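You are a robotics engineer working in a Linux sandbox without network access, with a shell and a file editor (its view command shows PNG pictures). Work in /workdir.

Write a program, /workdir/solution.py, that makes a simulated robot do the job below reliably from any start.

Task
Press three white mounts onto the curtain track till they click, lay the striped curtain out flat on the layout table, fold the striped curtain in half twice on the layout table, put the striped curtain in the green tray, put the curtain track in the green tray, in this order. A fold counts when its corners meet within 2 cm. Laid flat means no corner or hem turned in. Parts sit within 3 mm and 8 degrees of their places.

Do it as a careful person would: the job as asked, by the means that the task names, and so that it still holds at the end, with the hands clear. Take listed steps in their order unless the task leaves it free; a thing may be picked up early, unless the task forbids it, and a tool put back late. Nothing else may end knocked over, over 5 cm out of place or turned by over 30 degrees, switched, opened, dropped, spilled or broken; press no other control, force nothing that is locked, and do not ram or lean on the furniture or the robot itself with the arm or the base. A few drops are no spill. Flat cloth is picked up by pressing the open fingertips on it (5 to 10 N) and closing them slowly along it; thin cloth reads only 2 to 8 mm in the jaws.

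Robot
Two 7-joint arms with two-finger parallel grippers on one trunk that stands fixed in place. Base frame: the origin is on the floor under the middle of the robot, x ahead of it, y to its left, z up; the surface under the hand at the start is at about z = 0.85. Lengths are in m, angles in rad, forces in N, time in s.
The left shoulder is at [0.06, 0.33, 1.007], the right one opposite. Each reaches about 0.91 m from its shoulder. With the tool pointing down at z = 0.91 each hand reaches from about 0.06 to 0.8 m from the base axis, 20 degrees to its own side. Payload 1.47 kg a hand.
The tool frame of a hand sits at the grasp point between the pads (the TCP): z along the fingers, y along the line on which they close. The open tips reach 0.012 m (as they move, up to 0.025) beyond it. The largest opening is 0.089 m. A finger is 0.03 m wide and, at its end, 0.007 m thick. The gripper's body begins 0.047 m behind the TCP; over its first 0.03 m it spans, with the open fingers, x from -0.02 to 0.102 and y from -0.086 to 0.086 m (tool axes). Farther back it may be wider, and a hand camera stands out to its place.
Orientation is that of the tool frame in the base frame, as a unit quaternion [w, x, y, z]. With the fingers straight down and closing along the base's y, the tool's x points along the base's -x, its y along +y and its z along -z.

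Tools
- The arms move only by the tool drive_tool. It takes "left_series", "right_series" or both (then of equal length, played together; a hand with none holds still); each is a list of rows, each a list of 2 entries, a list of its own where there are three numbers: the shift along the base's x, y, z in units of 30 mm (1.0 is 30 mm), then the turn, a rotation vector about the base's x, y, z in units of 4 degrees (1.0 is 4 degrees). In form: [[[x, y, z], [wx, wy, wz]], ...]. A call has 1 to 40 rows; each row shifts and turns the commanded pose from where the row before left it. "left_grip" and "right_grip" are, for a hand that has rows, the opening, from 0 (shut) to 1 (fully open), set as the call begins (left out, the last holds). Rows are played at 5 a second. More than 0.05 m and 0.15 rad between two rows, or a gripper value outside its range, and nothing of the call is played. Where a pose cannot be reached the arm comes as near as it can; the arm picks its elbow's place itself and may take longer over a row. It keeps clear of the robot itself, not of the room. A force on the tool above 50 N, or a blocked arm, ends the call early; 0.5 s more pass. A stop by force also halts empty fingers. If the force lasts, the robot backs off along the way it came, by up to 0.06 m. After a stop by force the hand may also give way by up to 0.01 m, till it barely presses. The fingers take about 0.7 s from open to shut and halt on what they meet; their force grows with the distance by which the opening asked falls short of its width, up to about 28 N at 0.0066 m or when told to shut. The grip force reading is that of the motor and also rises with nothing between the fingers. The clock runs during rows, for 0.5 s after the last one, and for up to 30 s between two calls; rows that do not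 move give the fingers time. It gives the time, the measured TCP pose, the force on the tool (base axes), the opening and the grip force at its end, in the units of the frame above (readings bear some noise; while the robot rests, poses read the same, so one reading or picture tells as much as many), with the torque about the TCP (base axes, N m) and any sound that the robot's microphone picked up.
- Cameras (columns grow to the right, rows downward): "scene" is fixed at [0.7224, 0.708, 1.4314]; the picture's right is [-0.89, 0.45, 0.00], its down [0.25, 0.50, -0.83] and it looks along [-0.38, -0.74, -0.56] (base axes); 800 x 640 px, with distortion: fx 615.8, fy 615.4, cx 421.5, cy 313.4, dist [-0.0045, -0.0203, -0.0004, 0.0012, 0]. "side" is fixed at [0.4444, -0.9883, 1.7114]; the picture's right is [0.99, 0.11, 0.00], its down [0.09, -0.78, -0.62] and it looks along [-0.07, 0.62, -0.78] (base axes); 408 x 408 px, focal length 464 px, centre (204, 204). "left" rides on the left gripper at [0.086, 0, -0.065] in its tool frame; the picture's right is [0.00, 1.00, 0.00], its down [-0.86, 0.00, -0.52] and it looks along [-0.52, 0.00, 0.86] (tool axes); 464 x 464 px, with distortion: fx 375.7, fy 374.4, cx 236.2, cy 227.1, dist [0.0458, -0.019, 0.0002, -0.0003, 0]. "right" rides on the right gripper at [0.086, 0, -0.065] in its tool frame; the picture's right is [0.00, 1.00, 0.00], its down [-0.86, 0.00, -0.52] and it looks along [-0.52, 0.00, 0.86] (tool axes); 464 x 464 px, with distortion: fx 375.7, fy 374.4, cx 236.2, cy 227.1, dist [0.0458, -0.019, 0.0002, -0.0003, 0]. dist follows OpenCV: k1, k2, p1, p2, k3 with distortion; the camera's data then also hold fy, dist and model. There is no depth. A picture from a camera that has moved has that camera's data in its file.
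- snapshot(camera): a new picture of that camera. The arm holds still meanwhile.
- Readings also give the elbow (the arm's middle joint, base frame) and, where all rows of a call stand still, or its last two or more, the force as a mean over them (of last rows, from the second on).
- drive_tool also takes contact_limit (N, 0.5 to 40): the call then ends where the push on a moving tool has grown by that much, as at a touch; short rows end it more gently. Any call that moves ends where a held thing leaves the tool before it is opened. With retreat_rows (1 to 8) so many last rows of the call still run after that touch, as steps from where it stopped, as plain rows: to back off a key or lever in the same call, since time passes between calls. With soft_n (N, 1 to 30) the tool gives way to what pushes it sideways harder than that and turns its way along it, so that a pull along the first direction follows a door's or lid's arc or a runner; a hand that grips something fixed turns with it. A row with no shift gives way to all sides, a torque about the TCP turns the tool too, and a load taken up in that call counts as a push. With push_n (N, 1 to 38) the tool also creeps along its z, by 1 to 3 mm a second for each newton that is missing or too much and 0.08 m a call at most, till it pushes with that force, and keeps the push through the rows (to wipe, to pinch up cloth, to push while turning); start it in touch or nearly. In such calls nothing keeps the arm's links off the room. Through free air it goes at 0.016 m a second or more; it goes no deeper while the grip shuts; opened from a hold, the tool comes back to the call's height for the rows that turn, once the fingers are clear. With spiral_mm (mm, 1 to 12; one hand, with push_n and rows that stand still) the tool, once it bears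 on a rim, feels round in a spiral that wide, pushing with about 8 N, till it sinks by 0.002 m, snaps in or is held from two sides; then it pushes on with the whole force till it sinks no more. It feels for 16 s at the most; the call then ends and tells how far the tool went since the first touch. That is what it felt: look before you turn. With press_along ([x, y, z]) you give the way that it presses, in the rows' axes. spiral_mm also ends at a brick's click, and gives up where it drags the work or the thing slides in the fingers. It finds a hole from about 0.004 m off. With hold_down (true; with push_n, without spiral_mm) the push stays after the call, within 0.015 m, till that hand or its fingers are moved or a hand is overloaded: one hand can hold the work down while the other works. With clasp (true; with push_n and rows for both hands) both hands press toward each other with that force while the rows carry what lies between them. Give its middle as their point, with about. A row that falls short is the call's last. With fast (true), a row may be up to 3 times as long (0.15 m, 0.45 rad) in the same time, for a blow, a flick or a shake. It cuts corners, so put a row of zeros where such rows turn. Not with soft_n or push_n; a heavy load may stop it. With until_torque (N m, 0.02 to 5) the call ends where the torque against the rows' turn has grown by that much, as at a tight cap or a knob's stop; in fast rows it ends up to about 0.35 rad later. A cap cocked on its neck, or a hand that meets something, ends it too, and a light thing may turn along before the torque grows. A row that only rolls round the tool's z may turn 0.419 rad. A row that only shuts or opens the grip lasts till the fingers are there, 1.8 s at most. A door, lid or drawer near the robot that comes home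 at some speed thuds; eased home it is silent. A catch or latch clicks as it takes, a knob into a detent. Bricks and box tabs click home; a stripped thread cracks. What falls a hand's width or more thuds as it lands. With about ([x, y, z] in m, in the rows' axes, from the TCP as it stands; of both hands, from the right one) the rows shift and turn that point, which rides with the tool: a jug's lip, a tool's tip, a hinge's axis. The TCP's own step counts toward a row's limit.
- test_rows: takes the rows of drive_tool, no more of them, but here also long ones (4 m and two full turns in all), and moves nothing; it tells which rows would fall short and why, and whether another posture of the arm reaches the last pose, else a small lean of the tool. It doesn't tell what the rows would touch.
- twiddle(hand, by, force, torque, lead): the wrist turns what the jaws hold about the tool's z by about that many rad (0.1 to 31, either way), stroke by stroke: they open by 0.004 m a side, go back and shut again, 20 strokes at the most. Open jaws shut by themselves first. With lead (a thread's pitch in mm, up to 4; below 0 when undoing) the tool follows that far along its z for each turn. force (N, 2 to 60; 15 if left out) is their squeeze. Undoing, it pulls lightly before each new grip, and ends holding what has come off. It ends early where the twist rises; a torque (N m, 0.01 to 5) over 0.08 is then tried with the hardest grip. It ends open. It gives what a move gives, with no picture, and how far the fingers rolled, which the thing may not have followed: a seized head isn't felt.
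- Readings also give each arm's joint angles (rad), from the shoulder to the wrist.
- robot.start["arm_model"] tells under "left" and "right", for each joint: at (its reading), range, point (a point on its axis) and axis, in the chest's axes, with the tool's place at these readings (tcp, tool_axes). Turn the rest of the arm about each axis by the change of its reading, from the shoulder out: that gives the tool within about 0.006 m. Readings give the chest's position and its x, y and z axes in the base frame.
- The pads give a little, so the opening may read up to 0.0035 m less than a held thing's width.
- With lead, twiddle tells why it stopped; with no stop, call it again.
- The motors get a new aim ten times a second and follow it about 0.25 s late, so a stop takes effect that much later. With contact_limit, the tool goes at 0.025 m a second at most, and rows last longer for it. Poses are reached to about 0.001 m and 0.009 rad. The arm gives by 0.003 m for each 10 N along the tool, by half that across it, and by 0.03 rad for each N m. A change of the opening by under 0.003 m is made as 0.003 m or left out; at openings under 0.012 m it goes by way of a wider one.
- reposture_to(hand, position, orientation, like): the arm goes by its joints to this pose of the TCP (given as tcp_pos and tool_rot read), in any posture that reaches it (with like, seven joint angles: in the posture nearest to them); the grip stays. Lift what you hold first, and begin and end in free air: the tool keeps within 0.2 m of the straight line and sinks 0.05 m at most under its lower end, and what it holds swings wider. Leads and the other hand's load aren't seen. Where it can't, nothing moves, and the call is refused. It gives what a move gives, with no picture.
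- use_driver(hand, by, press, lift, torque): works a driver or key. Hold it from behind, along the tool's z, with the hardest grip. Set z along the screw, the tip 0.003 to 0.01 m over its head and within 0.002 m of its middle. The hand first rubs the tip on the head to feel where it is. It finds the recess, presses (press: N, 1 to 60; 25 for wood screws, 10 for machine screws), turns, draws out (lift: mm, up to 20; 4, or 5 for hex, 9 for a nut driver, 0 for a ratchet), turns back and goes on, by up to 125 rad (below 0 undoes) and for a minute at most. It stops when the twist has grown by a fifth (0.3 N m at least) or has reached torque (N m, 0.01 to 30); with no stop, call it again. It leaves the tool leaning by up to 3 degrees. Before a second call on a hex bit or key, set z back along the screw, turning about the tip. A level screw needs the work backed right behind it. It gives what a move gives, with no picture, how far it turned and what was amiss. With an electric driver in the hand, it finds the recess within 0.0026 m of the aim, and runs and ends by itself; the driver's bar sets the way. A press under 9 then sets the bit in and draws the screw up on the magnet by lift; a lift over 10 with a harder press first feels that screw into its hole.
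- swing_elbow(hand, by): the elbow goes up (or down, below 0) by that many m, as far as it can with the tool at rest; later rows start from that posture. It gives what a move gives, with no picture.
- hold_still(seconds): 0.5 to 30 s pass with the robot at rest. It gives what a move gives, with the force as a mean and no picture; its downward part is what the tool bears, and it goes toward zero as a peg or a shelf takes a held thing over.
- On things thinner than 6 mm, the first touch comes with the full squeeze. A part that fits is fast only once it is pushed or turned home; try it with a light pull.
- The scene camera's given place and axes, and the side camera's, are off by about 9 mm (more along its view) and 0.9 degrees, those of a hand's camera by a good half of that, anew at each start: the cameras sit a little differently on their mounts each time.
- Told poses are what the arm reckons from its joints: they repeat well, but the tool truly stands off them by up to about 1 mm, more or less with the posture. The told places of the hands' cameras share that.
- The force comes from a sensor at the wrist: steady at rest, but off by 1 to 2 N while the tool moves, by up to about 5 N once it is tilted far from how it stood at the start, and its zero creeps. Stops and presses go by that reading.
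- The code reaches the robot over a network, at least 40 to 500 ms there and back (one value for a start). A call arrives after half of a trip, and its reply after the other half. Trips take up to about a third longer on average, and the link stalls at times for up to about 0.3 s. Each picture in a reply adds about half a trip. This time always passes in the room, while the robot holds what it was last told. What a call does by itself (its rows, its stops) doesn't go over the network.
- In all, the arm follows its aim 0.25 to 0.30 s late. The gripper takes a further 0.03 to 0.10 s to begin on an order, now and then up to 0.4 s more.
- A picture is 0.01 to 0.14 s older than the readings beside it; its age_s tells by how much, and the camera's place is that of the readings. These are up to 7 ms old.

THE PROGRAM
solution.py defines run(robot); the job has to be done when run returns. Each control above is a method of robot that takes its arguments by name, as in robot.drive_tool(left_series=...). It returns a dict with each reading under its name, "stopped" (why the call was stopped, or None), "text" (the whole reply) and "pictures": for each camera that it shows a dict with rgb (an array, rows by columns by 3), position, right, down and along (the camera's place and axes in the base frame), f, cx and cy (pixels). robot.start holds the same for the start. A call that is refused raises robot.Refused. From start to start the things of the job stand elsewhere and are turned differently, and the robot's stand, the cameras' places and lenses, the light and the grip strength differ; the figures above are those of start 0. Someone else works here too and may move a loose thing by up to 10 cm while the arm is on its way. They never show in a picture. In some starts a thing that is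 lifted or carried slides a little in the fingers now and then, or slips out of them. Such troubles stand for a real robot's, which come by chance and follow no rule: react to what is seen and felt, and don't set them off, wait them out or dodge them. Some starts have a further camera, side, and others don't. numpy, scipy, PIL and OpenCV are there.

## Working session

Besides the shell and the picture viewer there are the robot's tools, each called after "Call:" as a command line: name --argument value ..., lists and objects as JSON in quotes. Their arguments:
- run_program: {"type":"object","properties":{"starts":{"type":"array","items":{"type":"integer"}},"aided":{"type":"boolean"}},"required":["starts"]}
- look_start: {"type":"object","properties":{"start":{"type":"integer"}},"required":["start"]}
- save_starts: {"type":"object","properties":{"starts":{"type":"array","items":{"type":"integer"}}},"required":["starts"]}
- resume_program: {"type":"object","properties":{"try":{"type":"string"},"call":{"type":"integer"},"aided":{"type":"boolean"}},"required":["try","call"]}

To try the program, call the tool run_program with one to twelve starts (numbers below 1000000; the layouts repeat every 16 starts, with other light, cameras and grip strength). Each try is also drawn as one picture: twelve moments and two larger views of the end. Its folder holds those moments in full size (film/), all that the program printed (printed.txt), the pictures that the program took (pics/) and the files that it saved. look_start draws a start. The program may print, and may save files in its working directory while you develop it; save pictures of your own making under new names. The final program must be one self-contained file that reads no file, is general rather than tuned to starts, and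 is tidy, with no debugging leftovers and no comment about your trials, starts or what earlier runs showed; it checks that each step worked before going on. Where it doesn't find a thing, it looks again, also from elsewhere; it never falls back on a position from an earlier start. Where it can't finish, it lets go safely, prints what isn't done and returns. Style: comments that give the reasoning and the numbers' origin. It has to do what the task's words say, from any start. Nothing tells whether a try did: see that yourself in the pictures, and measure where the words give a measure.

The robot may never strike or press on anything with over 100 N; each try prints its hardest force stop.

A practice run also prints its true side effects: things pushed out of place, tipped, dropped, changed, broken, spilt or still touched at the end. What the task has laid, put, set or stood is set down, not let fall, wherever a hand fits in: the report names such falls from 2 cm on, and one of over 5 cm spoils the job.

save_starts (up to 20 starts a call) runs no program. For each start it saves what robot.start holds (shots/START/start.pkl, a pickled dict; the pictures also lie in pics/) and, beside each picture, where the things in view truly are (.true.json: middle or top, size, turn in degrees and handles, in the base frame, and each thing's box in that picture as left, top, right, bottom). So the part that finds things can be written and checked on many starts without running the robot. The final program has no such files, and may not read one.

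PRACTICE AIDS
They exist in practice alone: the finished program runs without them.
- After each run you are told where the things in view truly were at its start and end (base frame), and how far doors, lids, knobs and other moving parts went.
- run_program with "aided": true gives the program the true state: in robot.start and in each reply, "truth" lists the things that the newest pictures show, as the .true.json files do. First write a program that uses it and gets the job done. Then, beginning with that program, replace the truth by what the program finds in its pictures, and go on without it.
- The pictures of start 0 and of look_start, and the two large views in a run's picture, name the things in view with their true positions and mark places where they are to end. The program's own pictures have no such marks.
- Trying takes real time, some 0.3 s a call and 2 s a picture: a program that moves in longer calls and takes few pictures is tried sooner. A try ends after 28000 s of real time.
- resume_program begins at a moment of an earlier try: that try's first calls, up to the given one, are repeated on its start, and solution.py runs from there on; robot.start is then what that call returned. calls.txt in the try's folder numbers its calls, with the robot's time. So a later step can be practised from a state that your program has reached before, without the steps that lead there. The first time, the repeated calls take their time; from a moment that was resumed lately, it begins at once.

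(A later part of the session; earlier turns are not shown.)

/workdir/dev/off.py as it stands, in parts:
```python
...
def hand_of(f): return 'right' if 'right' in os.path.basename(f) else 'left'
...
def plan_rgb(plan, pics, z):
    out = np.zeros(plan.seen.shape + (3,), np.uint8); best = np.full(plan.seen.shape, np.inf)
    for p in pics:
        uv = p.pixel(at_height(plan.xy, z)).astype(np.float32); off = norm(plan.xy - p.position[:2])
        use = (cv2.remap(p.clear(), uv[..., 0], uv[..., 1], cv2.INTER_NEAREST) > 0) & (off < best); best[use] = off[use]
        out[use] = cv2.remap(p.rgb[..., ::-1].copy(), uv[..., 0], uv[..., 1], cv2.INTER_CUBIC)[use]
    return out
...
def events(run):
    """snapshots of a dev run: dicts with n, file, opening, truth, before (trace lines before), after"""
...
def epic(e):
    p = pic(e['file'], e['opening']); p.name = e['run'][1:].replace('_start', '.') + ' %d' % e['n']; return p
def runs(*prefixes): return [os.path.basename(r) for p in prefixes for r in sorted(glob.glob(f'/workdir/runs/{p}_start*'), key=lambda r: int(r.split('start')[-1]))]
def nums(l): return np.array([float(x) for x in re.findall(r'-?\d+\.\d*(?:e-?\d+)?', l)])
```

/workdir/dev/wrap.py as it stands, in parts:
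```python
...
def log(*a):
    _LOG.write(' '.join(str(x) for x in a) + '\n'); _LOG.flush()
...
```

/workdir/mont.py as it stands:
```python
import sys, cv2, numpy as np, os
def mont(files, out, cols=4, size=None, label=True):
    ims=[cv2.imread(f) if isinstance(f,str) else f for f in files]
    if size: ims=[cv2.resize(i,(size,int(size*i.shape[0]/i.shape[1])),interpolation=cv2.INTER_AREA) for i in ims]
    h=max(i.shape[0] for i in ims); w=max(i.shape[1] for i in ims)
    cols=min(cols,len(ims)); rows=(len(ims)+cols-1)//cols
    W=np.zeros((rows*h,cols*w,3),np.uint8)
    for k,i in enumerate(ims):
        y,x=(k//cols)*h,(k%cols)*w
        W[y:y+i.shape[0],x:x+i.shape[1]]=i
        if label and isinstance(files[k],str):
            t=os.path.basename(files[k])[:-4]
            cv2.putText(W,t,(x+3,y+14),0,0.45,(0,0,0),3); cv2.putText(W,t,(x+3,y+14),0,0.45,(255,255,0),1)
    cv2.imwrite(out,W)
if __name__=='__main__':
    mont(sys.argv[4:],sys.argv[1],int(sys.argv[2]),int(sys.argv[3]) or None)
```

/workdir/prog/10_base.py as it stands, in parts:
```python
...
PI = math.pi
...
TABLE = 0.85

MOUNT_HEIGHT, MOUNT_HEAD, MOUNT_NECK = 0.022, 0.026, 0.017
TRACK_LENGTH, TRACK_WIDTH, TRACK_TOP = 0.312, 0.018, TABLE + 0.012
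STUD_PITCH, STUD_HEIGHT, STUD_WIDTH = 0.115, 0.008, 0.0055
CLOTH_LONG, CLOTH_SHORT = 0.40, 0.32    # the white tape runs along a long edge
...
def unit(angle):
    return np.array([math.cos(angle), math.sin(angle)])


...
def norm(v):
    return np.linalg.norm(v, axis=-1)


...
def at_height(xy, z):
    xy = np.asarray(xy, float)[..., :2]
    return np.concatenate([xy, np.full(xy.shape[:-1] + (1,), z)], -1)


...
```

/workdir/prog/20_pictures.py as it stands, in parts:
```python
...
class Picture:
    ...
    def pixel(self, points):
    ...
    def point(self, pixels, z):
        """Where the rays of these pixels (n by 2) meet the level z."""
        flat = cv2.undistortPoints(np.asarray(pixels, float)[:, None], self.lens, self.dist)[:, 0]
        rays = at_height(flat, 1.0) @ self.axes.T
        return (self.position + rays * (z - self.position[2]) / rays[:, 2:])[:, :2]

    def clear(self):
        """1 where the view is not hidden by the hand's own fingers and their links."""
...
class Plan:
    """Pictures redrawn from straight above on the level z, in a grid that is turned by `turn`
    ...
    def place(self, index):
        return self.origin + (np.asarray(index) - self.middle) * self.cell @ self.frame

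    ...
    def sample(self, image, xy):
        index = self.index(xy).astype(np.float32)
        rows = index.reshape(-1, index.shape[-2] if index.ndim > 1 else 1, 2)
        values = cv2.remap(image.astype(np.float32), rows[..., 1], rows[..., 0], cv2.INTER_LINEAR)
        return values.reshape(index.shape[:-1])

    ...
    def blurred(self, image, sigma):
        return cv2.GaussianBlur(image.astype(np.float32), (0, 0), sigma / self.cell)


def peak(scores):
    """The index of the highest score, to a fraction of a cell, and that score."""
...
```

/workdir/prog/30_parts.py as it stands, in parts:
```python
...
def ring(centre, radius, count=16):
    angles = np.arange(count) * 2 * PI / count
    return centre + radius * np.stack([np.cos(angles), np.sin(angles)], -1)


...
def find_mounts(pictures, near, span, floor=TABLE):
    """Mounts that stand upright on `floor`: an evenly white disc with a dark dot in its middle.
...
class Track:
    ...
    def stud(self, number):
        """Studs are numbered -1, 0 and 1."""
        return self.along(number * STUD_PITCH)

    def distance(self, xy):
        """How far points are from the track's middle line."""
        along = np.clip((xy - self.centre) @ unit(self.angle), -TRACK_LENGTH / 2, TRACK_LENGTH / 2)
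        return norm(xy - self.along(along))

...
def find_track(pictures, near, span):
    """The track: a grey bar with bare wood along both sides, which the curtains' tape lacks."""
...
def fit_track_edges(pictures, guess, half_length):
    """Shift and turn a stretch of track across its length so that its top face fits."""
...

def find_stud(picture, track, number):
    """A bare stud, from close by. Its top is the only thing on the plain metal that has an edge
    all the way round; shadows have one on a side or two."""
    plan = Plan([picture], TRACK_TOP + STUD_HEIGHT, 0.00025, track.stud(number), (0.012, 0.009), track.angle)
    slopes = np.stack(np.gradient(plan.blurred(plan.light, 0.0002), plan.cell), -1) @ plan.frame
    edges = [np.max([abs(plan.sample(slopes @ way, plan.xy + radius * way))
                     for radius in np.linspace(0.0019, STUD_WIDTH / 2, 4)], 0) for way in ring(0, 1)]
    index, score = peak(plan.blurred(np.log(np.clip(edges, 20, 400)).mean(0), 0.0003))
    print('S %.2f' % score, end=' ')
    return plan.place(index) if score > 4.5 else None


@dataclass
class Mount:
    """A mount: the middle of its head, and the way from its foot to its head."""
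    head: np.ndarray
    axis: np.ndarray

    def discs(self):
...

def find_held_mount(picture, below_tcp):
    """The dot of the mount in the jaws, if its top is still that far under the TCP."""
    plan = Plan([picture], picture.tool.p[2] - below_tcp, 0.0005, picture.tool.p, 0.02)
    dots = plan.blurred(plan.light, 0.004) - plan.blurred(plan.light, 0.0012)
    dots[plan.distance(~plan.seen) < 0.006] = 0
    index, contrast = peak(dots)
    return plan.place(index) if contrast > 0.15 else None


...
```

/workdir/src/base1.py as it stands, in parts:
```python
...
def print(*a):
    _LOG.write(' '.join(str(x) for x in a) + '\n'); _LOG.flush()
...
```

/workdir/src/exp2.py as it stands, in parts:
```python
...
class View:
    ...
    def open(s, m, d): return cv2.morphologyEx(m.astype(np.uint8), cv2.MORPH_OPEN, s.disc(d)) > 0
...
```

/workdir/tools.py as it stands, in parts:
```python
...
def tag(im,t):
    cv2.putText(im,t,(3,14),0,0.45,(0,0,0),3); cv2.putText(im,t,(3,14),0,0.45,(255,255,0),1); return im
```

```bash
cd /workdir; cat prog/70_curtain.py
```

```text
# ---------------------------------------------------------------------------------- the curtain

PINCH_Z = TABLE + 0.029     # the fingertips are just above flat cloth
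STRADDLE = 0.04             # opening for a pinch: one finger on the cloth, one on the bare table
BITE = 0.01                 # how far inside both edges a corner is pinched
FLAP = 0.028                # a corner that is brushed out ends this far ahead of the fingertips
TUCK = {'left': 0.028, 'right': 0.043}      # cloth that a pinch must gather to take the lower of two layers too


@dataclass
class Pinch:
    """A pinch at one end of an edge. The jaws take an arch of cloth, with the tip hanging down."""
    pose: Pose
    along: float        # the direction in which the edge leaves it
    lies: int           # 1: the cloth lies to the left of that direction, -1: right, 0: unknown

    @staticmethod
    def across(corner, k, bite=BITE):
        """Across a corner, for its edge k. Only a small triangle then stands in the jaws, and
        the hem between two such pinches cannot flop over."""
        along, other = corner.edges[k], corner.edges[1 - k]
        return Pinch(Pose(at_height(corner.xy + bite * (along + other), PINCH_Z), heading(along - other)),
                     heading(along), int(np.sign(normal(along) @ other)))


@dataclass
class Edge:
    """An edge held by both corners. The jaws stay parallel to cloth that hangs, and turn by an
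    eighth either way to follow the corners' diagonals when it trails."""
    middle: np.ndarray      # between the two TCPs
    direction: float        # from the right hand to the left
    gap: float
    trail: float            # 1: the cloth lies to the left of that direction, -1: right, 0: hangs

    def pose(self, hand, turns=0):
        """`turns` counts the half turns by which the hand differs from having its camera outside."""
        side = SIDE[hand]
        return within_reach(hand, Pose(
            self.middle + at_height(side * self.gap / 2 * unit(self.direction), 0),
            self.direction + PI * (side > 0) + side * self.trail * PI / 4 + PI * turns))

    def toward(self, other, t):
        return Edge(*(a + t * (b - a) for a, b in zip(vars(self).values(), vars(other).values())))

    def ahead(self):
        """The level direction away from the trailing cloth."""
        return -np.sign(self.trail) * normal(unit(self.direction))

    def moved(self, ahead, height, trail=1.0):
        """Shifted ahead, with the fingertips that high, and a share of the jaws' turn."""
        return replace(self, trail=trail * self.trail, middle=at_height(
            self.middle[:2] + ahead * self.ahead(), TABLE + TIP + height))


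@dataclass
class Hold:
    """A way for the two hands to take an edge."""
    cost: float
    length: float
    poses: dict
    turns: dict         # as in Edge.pose
    trails: dict        # as Edge.trail, for each hand's own pinch

    def through(self, *edges):
        return {hand: [edge.pose(hand, self.turns[hand]) for edge in edges] for hand in HANDS}


def holds(pinches, length, cost=0.0):
    """The ways in which both arms can take these two pinches and then hold them side by side."""
    hanging = Edge(np.array([0.4, 0, 0.9]), PI / 2, length, 0)
    for pair in (dict(zip(HANDS, pinches)), dict(zip(HANDS, pinches[::-1]))):
        turn = wrap(PI / 2 - heading(pair['left'].pose.p - pair['right'].pose.p))
        poses, turns = {}, {}
        for hand, pinch in pair.items():
            # The edge has to end up running straight across to the other hand.
            change = wrap(pinch.along - pinch.pose.yaw) + turn \
                + wrap(-SIDE[hand] * PI / 2 - pinch.along - turn)
            for extra in (PI, 0):
                start = legal(hand, replace(pinch.pose, yaw=pinch.pose.yaw + extra))
                count = round((start.yaw + change - hanging.pose(hand).yaw) / PI)
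                end = hanging.pose(hand, count)
                if feasible(hand, start, end) and abs(legal(hand, end).yaw - end.yaw) < 1:
                    poses[hand], turns[hand] = start, count
        if len(turns) == 2 and abs(turn) < 1.9:
            yield Hold(cost + 0.2 * abs(turn), length, poses, turns,
                       {hand: -SIDE[hand] * pair[hand].lies for hand in HANDS})


class CurtainWork:
    """Laying out, folding and stowing the striped curtain."""

    def __init__(self, arms, table):
        self.arms, self.table = arms, table
        self.near = table.plan.xy[table.to_curtain == 0].mean(0)

    def look(self):
        """The curtain from above, with the hands clear of it."""
        for attempt in range(4):
            self.arms.travel({'left': overhead((min(self.near[0] - 0.08, 0.46), self.near[1]), 1.33)})
            cloth = Cloth([self.arms.look('left')], self.near, self.table)
            if not cloth.found:
                cloth = Cloth(self.arms.survey(attempt), (0.5, 0), self.table)
            if cloth.found:
                self.near = cloth.centre
                if cloth.whole or attempt:
                    return cloth
        raise GiveUp('the curtain is nowhere to be seen')

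    def holding(self, hands):
        return all(0.0006 < self.arms.width(hand) < 0.02 for hand in hands)

    def pinch(self, poses, opening=STRADDLE, shift=None):
        """Take the cloth at these poses; if a hand gets none, all let go."""
        arms = self.arms
        if not arms.travel({hand: pose.z(0.945) for hand, pose in poses.items()}, opening):
            return False
        arms.move({hand: legal(hand, pose) for hand, pose in poses.items()}, step=0.03)
        arms.stay(poses, rest=2, push_n=7)
        if shift is None:
            arms.stay(poses, 0, rest=2, push_n=7)
        else:
            for gap in np.linspace(opening, 0, 5)[1:]:
                arms.move({hand: arms.pose(hand).at(arms.pose(hand).p + at_height(shift / 4, 0)) for hand in poses}, gap, push_n=7)
        arms.move({hand: arms.pose(hand).up(0.008) for hand in poses}, rest=2)
        if not self.holding(poses):
            self.release(poses)
            return False
        return True

    def release(self, hands):
        """Open wide, so that the arch in the jaws can spread, and lift the hands away."""
        self.arms.stay(hands, 0.06)
        self.arms.rise()

    def pat(self, poses):
        """Press with shut fingertips where the cloth was pinched, for it keeps the arch."""
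        self.arms.stay(poses, 0)
        self.arms.move({hand: pose.z(PINCH_Z + 0.002) for hand, pose in poses.items()}, step=0.02)
        self.arms.stay(poses, rest=4, push_n=6)
        self.arms.rise()

    def lead(self, paths, **options):
        """Move the held cloth; if it slips from a hand, lower it and let go."""
        self.arms.move(paths, step=0.03, **options)
        if self.holding(paths):
            return True
        self.arms.move({hand: self.arms.pose(hand).z(PINCH_Z + 0.02) for hand in paths})
        self.release(paths)
        return False

    def held_edge(self, trail=0):
        left, right = (self.arms.pose(hand).p for hand in HANDS)
        return Edge((left + right) / 2, heading(left - right), norm((left - right)[:2]), trail)

    # -- laying out

    def lay_flat(self):
        for _ in range(10):
            cloth = self.look()
            if cloth.flaw() < 0.015:
                return cloth
            ways = list(self.lay_holds(cloth))
            if ways:
                self.lay(min(ways, key=lambda hold: hold.cost))
            else:
                self.drag(cloth)
        raise GiveUp('the curtain is not flat')

    def drag(self, cloth):
        """Draw the heap out by the right end of its tape, which frees the two left corners."""
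        ends = cloth.tape_ends()
        start = ends[0] if ends else cloth.centre
        goal = np.array([min(self.table.edge + 0.29, 0.46), -0.18])
        if start[1] < -0.1:
            start, goal = ends[1] if ends else start, np.array([0.5, 0.3])
        pose = Pose(at_height(start, PINCH_Z), PI / 2)
        if self.pinch({'left': pose}, 0.035):
            here = self.arms.pose('left')
            if self.lead({'left': [here.z(0.905), here.at(at_height(goal, 0.905))]}):
                self.release(['left'])

    @staticmethod
    def lay_holds(cloth):
        """Ways to lift the curtain by an edge; a straight, short edge is the best."""
        corners = cloth.corners()
        for i, a in enumerate(corners):
            for b in corners[:i]:
                gap = norm(b.xy - a.xy)
                toward = (b.xy - a.xy) / gap
                ka, kb = np.argmax(np.array(a.edges) @ toward), np.argmax(np.array(b.edges) @ -toward)
                bent = 2 - a.edges[ka] @ toward + b.edges[kb] @ toward
                tapes = (a.tape is not None) + (b.tape is not None)
                length = CLOTH_SHORT if tapes == 1 else CLOTH_LONG
                fits = all(c.tape is None or (c.tape == k) == (tapes == 2) for c, k in ((a, ka), (b, kb)))
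                if fits and 0.14 < gap < length + 0.025 and bent < 1:
                    yield from holds([Pinch.across(a, ka), Pinch.across(b, kb)], length,
                                     bent + (tapes != 1))
        ends = cloth.tape_ends()
        if ends and norm(ends[1] - ends[0]) > 0.25:
            along = heading(ends[1] - ends[0])
            yield from holds([Pinch(Pose(at_height(xy, PINCH_Z), along + k * PI), along + k * PI, 0)
                              for k, xy in enumerate(ends)], CLOTH_LONG, 3)

    def lay(self, hold):
        """Lift the curtain by an edge till it hangs free, pull that edge straight, and draw it
        forward and down so that the rest trails out flat behind."""
        arms, drop = self.arms, CLOTH_LONG + CLOTH_SHORT - hold.length
        if not self.pinch(hold.poses):
            return
        # A long edge goes to the left, which brings the short edge at its right within reach.
        foot = Edge(np.array([min(self.table.edge + 0.07, 0.28), 0.1 * (drop < hold.length), 0]), PI / 2,
                    max(min(self.held_edge().gap, hold.length - 4 * BITE) - 0.01, 0.2), 1)
        paths = hold.through(foot.moved(0, drop - 0.05, 0), foot.moved(-0.05, drop + 0.01, 0))
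        if not self.lead({hand: [arms.pose(hand).z(0.95)] + paths[hand] for hand in HANDS}):
            return
        arms.move(hold.through(replace(foot, gap=hold.length).moved(-0.05, drop + 0.01, 0)),
                  contact_limit=3)
        foot.gap = self.held_edge().gap - 0.004
        arms.move(hold.through(foot.moved(-0.05, drop + 0.01, 0)), rest=2)
        end = foot.moved(drop - BITE, 0.012)
        if self.lead(hold.through(foot.moved(drop - 0.14, 0.055, 0.5), end)):
            self.brush_out(hold, end)
            self.release(HANDS)
        self.near = foot.middle[:2] + (drop / 2, 0)

    def brush_out(self, hold, edge, height=0.005):
        """A corner that has been turned over since it was pinched would stay turned in. Let go
        of it low down and brush it out with the finger that is behind it."""
        hands = [hand for hand in HANDS if hold.trails[hand] == -edge.trail]
        low = hold.through(edge.moved(0, height), replace(edge, gap=edge.gap + 2 * FLAP).moved(FLAP, height))
        if hands:
            self.arms.move({hand: low[hand][0] for hand in hands})
            self.arms.stay(hands, 0.02)
            self.arms.move({hand: low[hand][1] for hand in hands}, step=0.01)
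            self.arms.move({hand: low[hand][1].up(0.02) for hand in hands})

    # -- folding

    @staticmethod
    def fold_holds(cloth, trail, bite):
        """Ways to take a short side of the flat or folded curtain so that it trails as asked."""
        box = cloth.quadrangle()[0]
        corners = [Corner(xy, [(other - xy) / norm(other - xy) for other in (box[(k + 1) % 4], box[k - 1])])
                   for k, xy in enumerate(box)]
        for k in range(4):
            length = norm(box[k] - box[k - 1])
            if length < norm(box[k - 1] - box[k - 2]):
                pinches = [Pinch.across(corners[k - 1], 0, bite), Pinch.across(corners[k], 1, bite)]
                yield from (hold for hold in holds(pinches, length) if hold.trails['left'] == trail)

    def lower_edge(self, foot, hold):
        """Hover 8 cm short of the edge that lies at about `foot`, and see where its corners are."""
        if not self.lead(hold.through(foot.moved(-0.08, 0.1, 0)), rest=1):
            return None
        corners = {}
        for hand in HANDS:
            inward = -SIDE[hand] * unit(foot.direction)
            guess = Corner(foot.pose(hand).p[:2] - 0.015 * inward, [-foot.ahead(), inward])
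            corners[hand] = find_corner(self.arms.look(hand), guess, self.table)
        return replace(foot, middle=at_height(sum(corners.values()) / 2, 0),
                       direction=heading(corners['left'] - corners['right']))

    def first_fold(self, cloth):
        """Lift the curtain by its near side till it hangs, lay its lower half out, and bring the
        upper half back over it. The held side is never turned over, so its corners fall where
        the fingers are. It is laid askew, so that both hands have room for the second fold."""
        ways = list(self.fold_holds(cloth, -1, BITE))
        if not ways:
            return
        hold, drop = min(ways, key=lambda hold: hold.cost), CLOTH_LONG
        if not self.pinch(hold.poses):
            return
        start = self.held_edge(-1).moved(-0.02, 0.06)
        foot = Edge(np.array([max(self.table.edge + 0.135, 0.35), -0.06, 0]), PI / 2 + 0.6, start.gap - 0.002, -1)
        self.near = foot.moved(-drop / 4, 0).middle[:2]
        up = [start.toward(foot.moved(0.02, drop + 0.005, 0), t) for t in np.linspace(0, 1, 5)]
        # A little more than half is laid, so that the way back peels it up under tension.
        out = [foot.moved(-0.35 * drop, 0.66 * drop, 0), foot.moved(-0.62 * drop, 0.33 * drop, 0)]
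        if self.lead(hold.through(*up), rest=4) and self.lead(hold.through(*out)):
            end = self.lower_edge(foot, hold)
            if end:
                end = replace(end, gap=end.gap - 0.003, middle=end.middle + at_height(0.009 * unit(end.direction), 0))
            if end and self.lead(hold.through(end.moved(-BITE - 0.017, 0.04), end.moved(-BITE - 0.007, 0.014))):
                self.release(HANDS)
                self.pat({hand: self.arms.pose(hand) for hand in HANDS})

    def second_fold(self, cloth):
        """Turn the right half over onto the left; two layers would part if they hung."""
        arms, box = self.arms, cloth.quadrangle()[0]
        box = np.roll(box, -np.argmin((box + np.roll(box, -1, 0))[:, 1]), 0)
        start, foot = (Edge(at_height((near + far) / 2, 0), heading(far - near), norm(box[1] - box[0]) - 0.028, trail)
                       for near, far, trail in ((box[0], box[1], 1), (box[3], box[2], -1)))
        self.near = foot.moved(-CLOTH_SHORT / 4, 0).middle[:2]
        hold = Hold(0, 0, {}, {'left': 0, 'right': -1}, {})

        def inside(edge, *steps):
            return {hand: hold.through(*(edge.moved(ahead - TUCK[hand], height, 0) for ahead, height in steps))[hand]
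                    for hand in HANDS}

        poses = {hand: path[0] for hand, path in inside(start, (0.026, 0.004)).items()}
        # The arc is 0.35 of the length high: at a half, the lower part would be lifted too.
        if not (self.pinch(poses, 0.052, -0.026 * start.ahead())
                and self.lead(inside(start, (-0.015, 0.045), (-0.055, 0.09), (-0.12, 0.108)))):
            return
        end = self.lower_edge(foot, hold)
        if end and self.lead(inside(end, (-0.016, 0.06), (0, 0.014))):
            arms.move(inside(end, (0.008, 0.014)), 0.018)
            arms.move(inside(end, (TUCK['right'] + 0.028, 0.014)), step=0.01)
            arms.rise()

    def fold_twice(self, cloth):
        self.first_fold(cloth)
        self.second_fold(self.look())
        return self.look()

    def into_tray(self, cloth):
        arms = self.arms
        tray = find_tray(look_at_tray(arms), (0.46, -0.48))
        if tray is None:
            raise GiveUp('the tray is nowhere to be seen')
        centre, angle = tray
        box = cloth.quadrangle()[0]
        first = np.argmin([(a + b)[1] for a, b in zip(box, np.roll(box, -1, 0))])
        a, b = np.roll(box, -first, 0)[:2]
        inward = normal(b - a) / norm(b - a)
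        across = normal(unit(angle))
        if self.pinch({'right': Pose(at_height((a + b) / 2 + 0.008 * inward, PINCH_Z), heading(b - a))}, 0.04, 0.02 * inward):
            start = arms.pose('right')
            end = centre - 0.1 * across
            # A curve that sets out sideways and comes in square to the tray's side.
            knots = [start.p[:2], start.p[:2] - 0.05 * inward, centre + 0.26 * across, centre + 0.14 * across]
            points = [(1 - t) ** 3 * knots[0] + 3 * t * (1 - t) ** 2 * knots[1] + 3 * t * t * (1 - t) * knots[2] + t ** 3 * knots[3]
                      for t in np.linspace(0, 1, 12)][1:] + list(np.linspace(knots[3], end, 9))[1:]
            path, axle, yaw = [], start.p[:2] + 0.1 * inward, start.yaw
            for xy in points:
                axle = xy + 0.1 * (axle - xy) / norm(axle - xy)
                yaw = start.yaw + wrap(heading(axle - xy) - heading(inward))
                height = np.interp((xy - centre) @ across, [-0.1, 0.03, 0.1, 0.17, 0.24], [0.02, 0.055, 0.085, 0.085, 0.02])
                path.append(Pose(at_height(xy, TABLE + TIP + height), yaw))
            for k in range(0, len(path), 4):
                arms.move({'right': path[k:k + 4]}, step=0.03)
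            self.release(['right'])
        return Track(centre + 0.105 * across, angle)
```

```bash
cd /workdir; cat dev/off.py dev/t10.py dev/ls.py dev/pm.py; ls runs | tail -30
```

```text
# offline helpers: load saved pictures as Picture objects
import sys, glob, os, json, re, pickle, time, ast
sys.path.insert(0, '/workdir')
for _f in sorted(glob.glob('/workdir/prog/*.py')): exec(compile(open(_f).read(), _f, 'exec'))
from tools import load, tag, highs
from mont import mont
def tool_of(d):
    r, dn, al = (np.array(d[k], float) for k in ('right', 'down', 'along'))
    x = -0.857 * dn - 0.515 * al; z = -0.515 * dn + 0.857 * al
    p = d['position'] - 0.086 * x + 0.065 * z
    n = math.hypot(z[0], z[1]); lean = z[:2] / max(n, 1e-9) * math.atan2(n, -z[2])
    F = Pose(p, 0, lean).axes().T @ np.array([x, r, z]).T
    return Pose(p, -math.atan2(F[1, 0], F[0, 0]), lean)
def hand_of(f): return 'right' if 'right' in os.path.basename(f) else 'left'
def handpics(run): return [f for f in sorted(glob.glob(f'/workdir/runs/{run}/pics/*.png')) if re.search('left|right', os.path.basename(f))]
_cal = {}
def cal(run):
    p = f'/workdir/runs/{run}/cal.pkl'
    if not os.path.exists(p):
        shots = [(hand_of(f), Picture(load(f), tool_of(load(f)), OPEN)) for f in (handpics(run)[:8] if run < '007' else handpics(run)[2:10])]
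        pickle.dump(camera_errors(shots), open(p, 'wb'))
    return pickle.load(open(p, 'rb'))
def pic(f, opening=OPEN):
    run = f.split('/')[-3]; d = load(f); P = Picture(d, tool_of(d), opening, cal(run)[hand_of(f)]); P.rgb = d['rgb']; P.name = run[2:].replace('_start', '.') + ' ' + os.path.basename(f)[:5]
    return P
def plan_rgb(plan, pics, z):
    out = np.zeros(plan.seen.shape + (3,), np.uint8); best = np.full(plan.seen.shape, np.inf)
    for p in pics:
        uv = p.pixel(at_height(plan.xy, z)).astype(np.float32); off = norm(plan.xy - p.position[:2])
        use = (cv2.remap(p.clear(), uv[..., 0], uv[..., 1], cv2.INTER_NEAREST) > 0) & (off < best); best[use] = off[use]
        out[use] = cv2.remap(p.rgb[..., ::-1].copy(), uv[..., 0], uv[..., 1], cv2.INTER_CUBIC)[use]
    return out
def px(plan, xy): return tuple(int(v) for v in np.round(plan.index(xy)[::-1]))
def flip(im): return np.ascontiguousarray(im[::-1, ::-1])
def truth(n):
    T = {}
    for f in glob.glob(f'/workdir/shots/{n % 16}/pics/*.true.json'):
        d = json.load(open(f)); d = d if isinstance(d, list) else d.get('things', d)
        for t in d: T[(t['name'], str(t.get('centre', t.get('top'))))] = t
    return list(T.values())

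def events(run):
    """snapshots of a dev run: dicts with n, file, opening, truth, before (trace lines before), after"""
    files = [f for f in handpics(run) if not os.path.basename(f).startswith('000')]; out = []; w = {'l': OPEN, 'r': OPEN}; stage = []; cur = None
    for l in open(f'/workdir/runs/{run}/log.txt'):
        m = re.match(r'\[(\d+) (\w+)', l)
        if m:
            cur = None
            for h in ('left', 'right'):
                g = re.search(h + r"_grip': ([\d.]+)", l)
                if g: w[h[0]] = float(g.group(1)) * OPEN
            for h, v in re.findall(r'\| ([lr]) \[[^\]]*\] F\[[^\]]*\] w([\d.]+)', l): w[h] = float(v)
            if m.group(2) == 'snaps' and 'scene' not in l:
                f = files[len(out)]; cur = dict(n=int(m.group(1)), file=f, opening=w[hand_of(f)[0]], after=[], stage=stage[-1] if stage else '', run=run, mounts=[], track=None, curtain=None); out.append(cur)
        elif l.startswith('   J'): pass
        elif l.startswith('   T curtain'):
            if cur: cur['curtain'] = np.array(ast.literal_eval(l[l.index('[['):l.index(']]') + 2]))
        elif l.startswith('   T'):
            for name, c, y, t in re.findall(r'(track|mount) (\[[^\]]*\]) y(\S+) t(\d+)', l) if cur else []:
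                v = (np.array(ast.literal_eval(c)), math.radians(float(y)), int(t))
                if name == 'track': cur['track'] = v
                else: cur['mounts'].append(v)
        else:
            if l.startswith('>') and not l.startswith('> find'): stage.append(l.split()[1])
            if cur: cur['after'].append(l.strip())
    return out
def epic(e):
    p = pic(e['file'], e['opening']); p.name = e['run'][1:].replace('_start', '.') + ' %d' % e['n']; return p
def runs(*prefixes): return [os.path.basename(r) for p in prefixes for r in sorted(glob.glob(f'/workdir/runs/{p}_start*'), key=lambda r: int(r.split('start')[-1]))]
def nums(l): return np.array([float(x) for x in re.findall(r'-?\d+\.\d*(?:e-?\d+)?', l)])
from off import *
ims = []; E = []
for run in runs(*(sys.argv[1:] or ['007'])):
    for e in events(run):
        st = [l for l in e['after'] if l.startswith('> find_stud')]
        if not st or e['track'] is None: continue
        p = epic(e); v = nums(st[0]); tr = Track(v[:2], v[2]); num = int(st[0].split()[-1])
        T = Track(e['track'][0][:2], e['track'][1]); ts = min((T.stud(k) for k in (-1, 0, 1)), key=lambda s: norm(s - tr.stud(num)))
        s = find_stud(p, tr, num); F = np.array([unit(tr.angle), normal(unit(tr.angle))])
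        es = None if s is None else (F @ (s - ts) * 1000).round(1); prior = (F @ (tr.stud(num) - ts) * 1000).round(1)
        bad = s is None or norm(es) > 2.2
        E.append(f"{prior[0]:.0f}>{'None' if es is None else es.tolist()}")
        if bad or len(ims) < 0:
            print(p.name, 'stud', es, 'prior', prior)
        if bad or len(E) % 6 == 0:
            pl = Plan([p], TRACK_TOP, 0.00025, ts, (0.03, 0.022), tr.angle); im = plan_rgb(pl, [p], TRACK_TOP)
            if s is not None: cv2.drawMarker(im, px(pl, s), (0, 0, 255), 0, 7)
            ims.append(tag(im, p.name))
print(' '.join(E)); mont(ims[:16], '/workdir/view/m.png', 8)
# compact log: ls.py run [from_call to_call] ; flags: -a all calls, -c curtain truth only
import sys, re
args = [a for a in sys.argv[1:] if not a.startswith('-')]; fl = ''.join(a for a in sys.argv[1:] if a.startswith('-'))
lo, hi = (int(args[1]), int(args[2])) if len(args) > 2 else (0, 9999)
n = 0; last = {}
def short(l):
    l = re.sub(r'array\(|np\.float64\(|Pose\(p=|Track\(centre=|\)|lean=|angle=|\'', '', l)
    l = re.sub(r'(\d\.\d{4})\d+', r'\1', l); l = re.sub(r'\[-?0\.,? +-?0\.\]', '', l)
    l = re.sub(r'stopped in row \d+ \((\w)\w+ hand: ', r'STOP \1 ', l); l = l.replace('the force on the tool changed by as much as was asked; the c', 'touch').replace('the force on the tool changed by as much as was asked; the', 'touch')
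    l = re.sub(r' real \d+', '', l); l = re.sub(r'(left|right)_grip', 'g', l); l = re.sub(r' +', ' ', l).replace(' 0.', ' .').replace('[0.', '[.').replace('-0.', '-.').replace('w0.', 'w.').replace(', ', ' ')
    return l
for l in open(f'/workdir/runs/{args[0]}/log.txt'):
    l = l.rstrip()
    m = re.match(r'\[(\d+) ', l)
    if m: n = int(m.group(1))
    if l.startswith('   J') and 'j' not in fl: continue
    if l.startswith('   T'):
        key = 'c' if 'T curtain' in l else 'm'
        v = [float(x) for x in re.findall(r'-?\d+\.\d+', re.sub(r'y-?[\d.]+', '', l))] + [int(t) / 5000 for t in re.findall(r' t(\d+);', l)]
        if key in last and len(last[key]) == len(v) and max([abs(a - b) for a, b in zip(v, last[key])] + [0]) < 0.0025: continue
        if 'a' not in fl and not pending: continue
        last[key] = v
        if lo <= n <= hi and not ('c' in fl and key == 'm') and not ('m' in fl and key == 'c'): print('  ', short(re.sub(r' y-?[\d.]+ t0;', ';', l).replace('mount ', '')))
        continue
    if m:
        pending = 'snaps' in l or 'stopped' in l or 'heard' in l
        if 'a' not in fl and not ('heard' in l or ('stopped' in l and 'changed by as much' not in l)): continue
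        l = re.sub(r'\| [lr] \[[^\]]*, 1\.\d+\] F\[[^\]]*\] w[\d.]+ gf[0-4]\.\d', '', l)
    if l.startswith(('> survey', '> find', '> look', '< take True', '< pinch True', 'PRESSVAR', '< seat True')): continue
    if lo <= n <= hi: print(f'{n}' if not m else '', short(l)[:330])
# pm.py run first [last] [cols]: montage of a run's pictures
import cv2, glob, sys
sys.path.insert(0,'/workdir')
from mont import mont
from tools import tag
fs=sorted(glob.glob(f'/workdir/runs/{sys.argv[1]}*/pics/*.png'))
if len(sys.argv) < 3: print([(i, f.split('/')[-1][:5]) for i, f in enumerate(fs)]); sys.exit()
ims=[]
for i in sys.argv[2].split(','):
    f=fs[int(i)]; im=cv2.imread(f); im=cv2.resize(im[90:345,200:540],(360,270)) if 'scene' in f else cv2.resize(im[:348],(360,270))
    ims.append(tag(im,f.split('/')[-1][:5]))
mont(ims,'/workdir/view/m.png',4)
028_start10
029_start10
030_start10
031_start10
032_start10
033_start10
034_start10
035_start10
036_start10
037_start10
038_start10
039_start10
040_start10
041_start10
042_start10
043_start10
044_start10
045_start10
046_start10
047_start10
048_start10
049_start10
050_start10
051_start10
052_start10
053_start10
054_start10
055_start10
056_start10
057_start10
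```

```bash
cd /workdir/dev; cat > t15.py <<'E'
from off import *
ims = []
for run in runs('007'):
    for e in events(run):
        st = [l for l in e['after'] if l.startswith('> find_stud')]
        if not st or e['track'] is None: continue
        p = epic(e); v = nums(st[0]); tr = Track(v[:2], v[2]); num = int(st[0].split()[-1])
        T = Track(e['track'][0][:2], e['track'][1]); ts = min((T.stud(k) for k in (-1, 0, 1)), key=lambda s: norm(s - tr.stud(num)))
        a = p.tool.yaw - PI/2
        pl = Plan([p], TRACK_TOP, 0.00025, ts, (0.018, 0.018), a); im = plan_rgb(pl, [p], TRACK_TOP)
        ims.append(tag(im, p.name))
mont(ims, '/workdir/view/m.png', 8)
E
python3 t15.py
```

```text
(no output)
```

View /workdir/view/m.png

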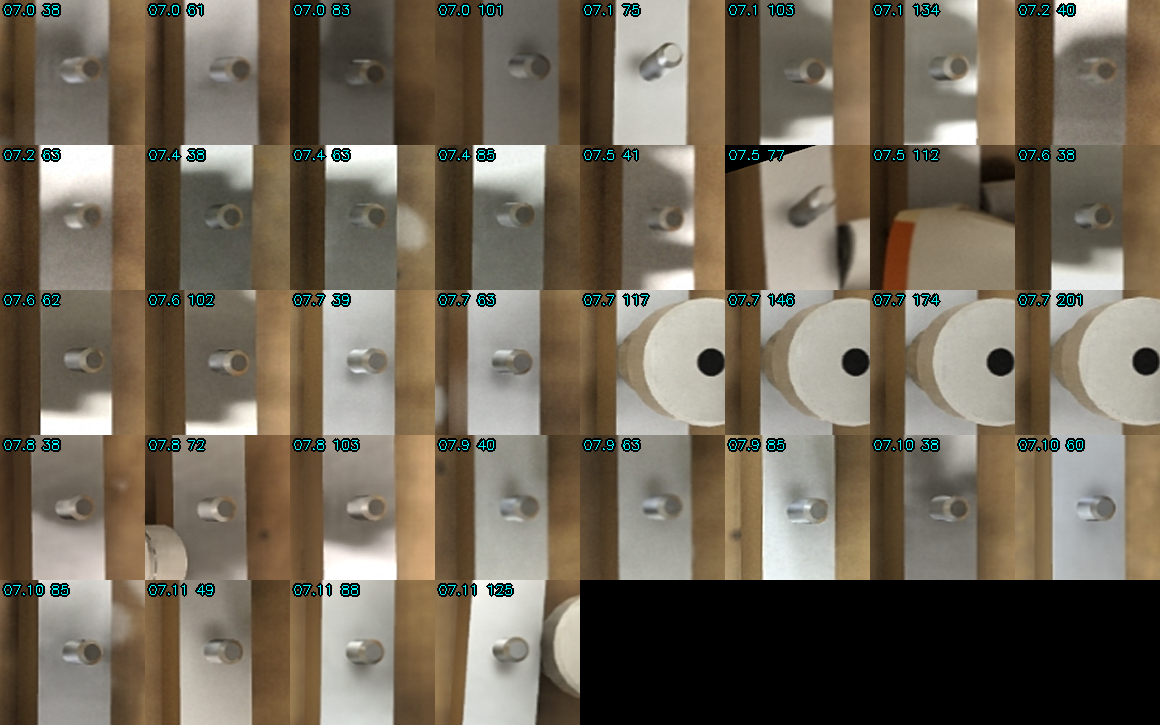

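```bash
cd /workdir; python3 - <<'E'
import re
s = open('prog/30_parts.py').read()
a = s.index('def find_stud'); b = s.index('@dataclass\nclass Mount')
s = s[:a] + '''def find_stud(picture, track, number):
    """A bare stud, from close by. Its top is the only thing on the middle line of the plain
    metal that has an edge all the way round; shadows have one on a side or two."""
    stretch = fit_track_edges([picture], Track(track.stud(number), track.angle), 0.03)
    if stretch is None:
        return None
    plan = Plan([picture], TRACK_TOP + STUD_HEIGHT, 0.00025, stretch.centre, (0.012, 0.006), stretch.angle)
    fine = plan.blurred(plan.light, 0.00015) - plan.blurred(plan.light, 0.0007)
    slopes = np.stack(np.gradient(fine, plan.cell), -1) @ plan.frame
    edges = [np.max([abs(plan.sample(slopes @ way, plan.xy + radius * way))
                     for radius in np.linspace(0.0017, STUD_WIDTH / 2, 5)], 0) for way in ring(0, 1)]
    scores = plan.blurred(np.log(np.clip(edges, 10, 400)).mean(0), 0.0003)
    index, score = peak(scores * (abs(plan.xy - stretch.centre) @ abs(plan.frame[1]) * 0 + (abs((plan.xy - stretch.centre) @ plan.frame[1]) < 0.0016)) * (norm(plan.xy - stretch.centre) < 0.008))
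    print('S %.2f' % score, end=' ')
    return plan.place(index) if score > 3 else None


''' + s[b:]
open('prog/30_parts.py', 'w').write(s)
E
cd dev; python3 t10.py
```

```text
S 4.94 S 5.17 S 5.20 S 5.03 07.0 101 stud [ 1.7 -3.8] prior [ 1.7 -2.7]
S 5.23 S 5.25 S 5.27 S 5.07 S 4.77 S 5.43 S 5.16 S 5.02 S 5.27 S 4.71 S 4.25 07.5 112 stud [-3.3  1.9] prior [-0.1 -0.4]
S 5.14 S 5.15 S 5.41 S 4.80 S 5.07 S 3.56 07.7 117 stud [ 8.1 -1.4] prior [0.5 0.2]
S 3.58 07.7 146 stud [ 7.8 -1.7] prior [0.4 0.2]
S 3.50 07.7 174 stud [ 8.3 -1.7] prior [ 0.7 -0. ]
S 3.60 07.7 201 stud [ 8.1 -1.7] prior [1.8 0. ]
S 5.08 S 5.02 S 5.18 S 4.84 S 4.75 S 5.05 S 5.34 S 5.06 S 5.30 S 4.94 S 4.84 S 5.35 1>[-0.7, -0.2] -1>[-0.7, 1.2] -1>[0.0, -1.4] 2>[1.7, -3.8] -1>[-0.2, -1.5] -1>[-0.3, -0.1] -1>[-0.4, -0.6] 0>[-0.5, 0.6] 0>[-0.5, 0.9] 0>[-0.3, -0.5] -1>[-0.5, -0.4] 0>[-0.8, 0.4] -1>[0.7, 1.3] -1>[0.3, -1.0] -0>[-3.3, 1.9] -0>[-0.1, -0.3] -1>[-0.7, 0.6] -1>[-0.2, 0.6] 1>[-0.4, -0.9] 0>[0.1, -0.7] 0>[8.1, -1.4] 0>[7.8, -1.7] 1>[8.3, -1.7] 2>[8.1, -1.7] -0>[0.2, -1.3] -0>[0.8, -2.0] -0>[0.3, -1.0] 0>[0.1, 1.2] -0>[-0.3, 0.7] 1>[0.8, 0.4] -1>[0.2, -0.5] -1>[-0.3, -0.5] -1>[0.2, 0.6] 0>[-0.8, -0.3] 0>[-0.4, 0.8] -0>[0.8, 0.8]
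```

```bash
cd /workdir; python3 - <<'E'
s = open('prog/30_parts.py').read()
a = s.index('def find_stud'); b = s.index('def find_held_mount')
s = s[:a] + '''def find_stud(picture, track, number):
    """A bare stud, from close by. Its top is the only thing on the middle line of the plain
    metal that has a sharp edge all the way round; shadows have a soft one on a side or two."""
    line = fit_track_edges([picture], Track(track.stud(number), track.angle), 0.03)
    if line is None:
        return None
    plan = Plan([picture], TRACK_TOP + STUD_HEIGHT, 0.00025, line.centre, (0.012, 0.006), line.angle)
    fine = plan.blurred(plan.light, 0.00015) - plan.blurred(plan.light, 0.0007)
    slopes = np.stack(np.gradient(fine, plan.cell), -1) @ plan.frame
    edges = [np.max([abs(plan.sample(slopes @ way, plan.xy + radius * way))
                     for radius in np.linspace(0.0017, STUD_WIDTH / 2, 5)], 0) for way in ring(0, 1)]
    sharpness = plan.blurred(np.log(np.clip(edges, 10, 400)).mean(0), 0.0003)
    allowed = (line.distance(plan.xy) < 0.0016) & (norm(plan.xy - line.centre) < 0.008)
    index, score = peak(sharpness * allowed)
    return plan.place(index) if score > 4.3 else None       # studs score about 5, mounts 3.5


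@dataclass(eq=False)
class Mount:
    """A loose mount: the middle of its head, and the way from its foot to its head."""
    head: np.ndarray
    axis: np.ndarray

    @staticmethod
    def resting(xy, tilt=0.0, direction=0.0):
        """Upright, on its side (tilt ON_SIDE, head toward `direction`) or on its head (PI)."""
        height = {0: MOUNT_HEIGHT - 0.004, ON_SIDE: 0.0136, PI: 0.004}[tilt]
        return Mount(at_height(xy, TABLE + height),
                     at_height(math.sin(tilt) * unit(direction), math.cos(tilt)))

    def upright(self):
        return self.axis[2] > 0.9

    def discs(self):
        """The rims of the head (8 mm high) and of the neck, as points."""
        side = np.cross(self.axis, [0.6, 0.8, 0])
        rim = ring(0, 1) @ np.array([side, np.cross(self.axis, side)]) / norm(side)
        return [np.concatenate([self.head + along * self.axis + width / 2 * rim for along in ends])
                for width, ends in ((MOUNT_HEAD, (0.004, -0.004)), (MOUNT_NECK, (0, -0.018)))]


def inspect_mount(picture, near, other_white):
    """The score (1 at best) and the mount whose outline best fits the white near a spot.
    `other_white` tells for points on the table where white means nothing."""
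    level = TABLE + MOUNT_HEIGHT / 2
    plan = Plan([picture], level, 0.0005, near, 0.045)
    white = (2 * plan.grey - 1) * plan.seen
    white[(white > 0) & other_white(picture, plan.xy, level)] = 0
    fits = []
    for lie in [(0, 0), (PI, 0)] + [(ON_SIDE, angle) for angle in np.arange(36) * PI / 18]:
        shape = np.zeros(white.shape, np.uint8)
        for points in Mount.resting(near, *lie).discs():
            cells = plan.index(picture.point(picture.pixel(points), level))[:, ::-1]
            cv2.fillConvexPoly(shape, cv2.convexHull(cells.round().astype(np.int32)), 1)
        kernel = 2.0 * shape - (plan.distance(shape > 0) < 0.004)
        scores = cv2.filter2D(white.astype(np.float32), -1, kernel / abs(kernel).sum(),
                              borderType=cv2.BORDER_CONSTANT)
        index, score = peak(scores * (norm(plan.xy - near) < 0.02))
        fits.append((score, Mount.resting(plan.place(index), *lie)))
    return max(fits, key=lambda fit: fit[0])


''' + s[b:]
open('prog/30_parts.py', 'w').write(s)
s = open('prog/10_base.py').read()
s = s.replace("0.022, 0.026, 0.017\n", "0.022, 0.026, 0.017\nON_SIDE = 1.27                      # tilt of a mount that rests on the rims of head and foot\n")
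open('prog/10_base.py', 'w').write(s)
E
cd dev; cat > t16.py <<'E'
from off import *
# occupancy statistics and track detection on all surveys
occ, bare = [], []
for run in runs(*(sys.argv[1:] or ['007'])):
    ev = events(run)
    for a, b in zip(ev, ev[1:]):
        if b['n'] != a['n'] + 1 or hand_of(a['file']) != 'left' or hand_of(b['file']) != 'right': continue
        ps = [epic(a), epic(b)]
        if ps[0].tool.p[2] < 1.255: continue
        T = a['track'] or b['track']
        if T is None: continue
        ms = a['mounts'] + b['mounts']
        tr = find_track(ps, (0.55, 0), (0.38, 0.65))
        if tr is None: print(ps[0].name, 'NO TRACK', T); continue
        e = norm(tr.centre - T[0][:2])
        if e > 0.003: print(ps[0].name, 'track err', e)
        for k in (-1, 0, 1):
            s = tr.stud(k); on = any(norm(m[0][:2] - s) < 0.006 for m in ms)
            p = min(ps, key=lambda p: norm(p.position[:2] - s))
            plan = Plan(ps, TRACK_TOP + MOUNT_HEIGHT, 0.001, s, 0.02)
            d = plan.blurred(plan.light, 0.004) - plan.blurred(plan.light, 0.001)
            i, v = peak(d * (norm(plan.xy - s) < 0.005)); dot = plan.place(i)
            depth = np.percentile(plan.sample(plan.light, ring(dot, 0.006)), 20) - plan.sample(plan.light, dot)
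            old = any(norm(xy - s) < 0.008 for p in ps for xy in find_mounts([p], s, 0.04, TRACK_TOP))
            (occ if on else bare).append(round(float(depth), 2))
            if old != on: print(ps[0].name, k, 'old wrong', on, round(depth, 2))
print('occ', sorted(occ)[:12], len(occ)); print('bare', sorted(bare)[-12:], len(bare))
E
time python3 t16.py
```

```text
07.0 72 track err 0.0033568559553419177
07.0 91 track err 0.0030068919642673077
07.0 113 track err 0.003164081305579307
07.0 120 track err 0.0033618262011550284
07.0 127 track err 0.003399005244586434
07.0 141 track err 0.0030298395721716385
07.0 148 track err 0.003168007535127924
07.1 59 NO TRACK (array([ 0.56 , -0.001,  0.86 ]), -1.5707963267948966, 0)
07.1 62 NO TRACK (array([ 0.56 , -0.001,  0.86 ]), -1.5707963267948966, 0)
07.1 89 NO TRACK (array([ 0.56 , -0.001,  0.86 ]), -1.5707963267948966, 0)
07.1 92 NO TRACK (array([ 0.56 , -0.001,  0.86 ]), -1.5707963267948966, 0)
07.1 121 NO TRACK (array([0.562, 0.   , 0.86 ]), -1.5707963267948966, 0)
07.1 124 NO TRACK (array([0.562, 0.   , 0.86 ]), -1.5707963267948966, 0)
07.1 154 NO TRACK (array([ 0.572, -0.009,  0.86 ]), -1.5533430342749532, 0)
07.1 157 NO TRACK (array([ 0.572, -0.009,  0.86 ]), -1.5533430342749532, 0)
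07.2 98 NO TRACK (array([ 0.497, -0.122,  0.86 ]), 0.5061454830783556, 0)
07.5 61 NO TRACK (array([ 0.575, -0.003,  0.86 ]), 1.6057029118347832, 0)
07.5 64 NO TRACK (array([ 0.575, -0.003,  0.86 ]), 1.6057029118347832, 0)
07.5 97 NO TRACK (array([0.575, 0.002, 0.86 ]), 1.5707963267948966, 0)
07.5 100 NO TRACK (array([0.575, 0.002, 0.86 ]), 1.5707963267948966, 0)
07.5 125 track err 0.05472983166511047
07.5 128 track err 0.055640697035475216
07.5 131 NO TRACK (array([ 0.576, -0.003,  0.86 ]), 1.5707963267948966, 0)
07.5 134 NO TRACK (array([ 0.576, -0.003,  0.86 ]), 1.5707963267948966, 0)
07.5 141 track err 0.05505196727372134
07.5 144 track err 0.055620074237099956
07.5 147 NO TRACK (array([ 0.576, -0.003,  0.86 ]), 1.5707963267948966, 0)
07.5 150 NO TRACK (array([ 0.576, -0.003,  0.86 ]), 1.5707963267948966, 0)
07.7 79 -1 old wrong True 0.0
07.7 82 NO TRACK (array([0.539, 0.   , 0.86 ]), 3.141592653589793, 0)
07.7 85 NO TRACK (array([0.539, 0.   , 0.86 ]), 3.141592653589793, 0)
07.7 98 -1 old wrong True 1.3
07.7 101 -1 old wrong True 0.0
07.7 104 NO TRACK (array([0.539, 0.   , 0.86 ]), 3.141592653589793, 0)
07.7 107 NO TRACK (array([0.539, 0.   , 0.86 ]), 3.141592653589793, 0)
07.7 128 -1 old wrong True 0.0
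07.7 131 NO TRACK (array([0.539, 0.   , 0.86 ]), 3.141592653589793, 0)
07.7 134 NO TRACK (array([0.539, 0.   , 0.86 ]), 3.141592653589793, 0)
07.7 154 -1 old wrong True 1.23
07.7 157 -1 old wrong True 0.0
07.7 160 NO TRACK (array([0.539, 0.   , 0.86 ]), 3.141592653589793, 0)
07.7 163 NO TRACK (array([0.539, 0.   , 0.86 ]), 3.141592653589793, 0)
07.7 185 -1 old wrong True 0.0
07.7 188 NO TRACK (array([0.539, 0.   , 0.86 ]), 3.141592653589793, 0)
07.7 191 NO TRACK (array([0.539, 0.   , 0.86 ]), 3.141592653589793, 0)
07.7 216 -1 old wrong True 0.86
07.7 219 -1 old wrong True 0.0
07.7 222 NO TRACK (array([ 0.536, -0.001,  0.86 ]), -3.12413936106985, 0)
07.7 225 NO TRACK (array([ 0.536, -0.001,  0.86 ]), -3.12413936106985, 0)
07.8 58 NO TRACK (array([0.497, 0.082, 0.86 ]), -1.064650843716541, 0)
07.8 61 NO TRACK (array([0.497, 0.082, 0.86 ]), -1.064650843716541, 0)
07.8 89 NO TRACK (array([0.499, 0.08 , 0.86 ]), -1.0471975511965976, 0)
07.8 92 NO TRACK (array([0.499, 0.08 , 0.86 ]), -1.0471975511965976, 0)
07.8 121 NO TRACK (array([0.5 , 0.08, 0.86]), -1.0471975511965976, 0)
07.8 124 NO TRACK (array([0.5 , 0.08, 0.86]), -1.0471975511965976, 0)
07.11 70 NO TRACK (array([0.546, 0.03 , 0.86 ]), -0.24434609527920614, 0)
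07.11 73 NO TRACK (array([0.546, 0.03 , 0.86 ]), -0.24434609527920614, 0)
07.11 109 NO TRACK (array([0.544, 0.009, 0.86 ]), -0.15707963267948966, 0)
07.11 112 NO TRACK (array([0.544, 0.009, 0.86 ]), -0.15707963267948966, 0)
07.11 146 NO TRACK (array([0.543, 0.004, 0.86 ]), -0.19198621771937624, 0)
07.11 149 NO TRACK (array([0.543, 0.004, 0.86 ]), -0.19198621771937624, 0)
07.11 162 NO TRACK (array([0.543, 0.004, 0.86 ]), -0.19198621771937624, 0)
07.11 165 NO TRACK (array([0.543, 0.004, 0.86 ]), -0.19198621771937624, 0)
07.11 178 NO TRACK (array([0.543, 0.004, 0.86 ]), -0.19198621771937624, 0)
07.11 181 NO TRACK (array([0.543, 0.004, 0.86 ]), -0.19198621771937624, 0)
occ [0.0, 0.0, 0.0, 0.0, 0.0, 0.0, 0.64, 0.68, 0.7, 0.71, 0.73, 0.74] 137
bare [0.4, 0.41, 0.41, 0.42, 0.43, 0.44, 0.45, 0.45, 0.47, 0.49, 0.59, 0.63] 202
real	1m58.301s
user	1m56.058s
sys	0m1.730s
```

```bash
cd /workdir/dev; cat > t17.py <<'E'
from off import *
ims = []
for spec in sys.argv[1:]:
    run, ns = spec.split(':'); ev = {e['n']: e for e in events(run)}
    for n in ns.split(','):
        p = epic(ev[int(n)]); im = p.rgb[..., ::-1].copy(); im[p.clear() == 0] //= 2
        ims.append(tag(cv2.resize(im, (348, 348)), p.name))
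mont(ims, '/workdir/view/m.png', 4)
E
python3 t17.py 007_start7:79,80,98,99 007_start5:125,126,128,129
```

```text
(no output)
```

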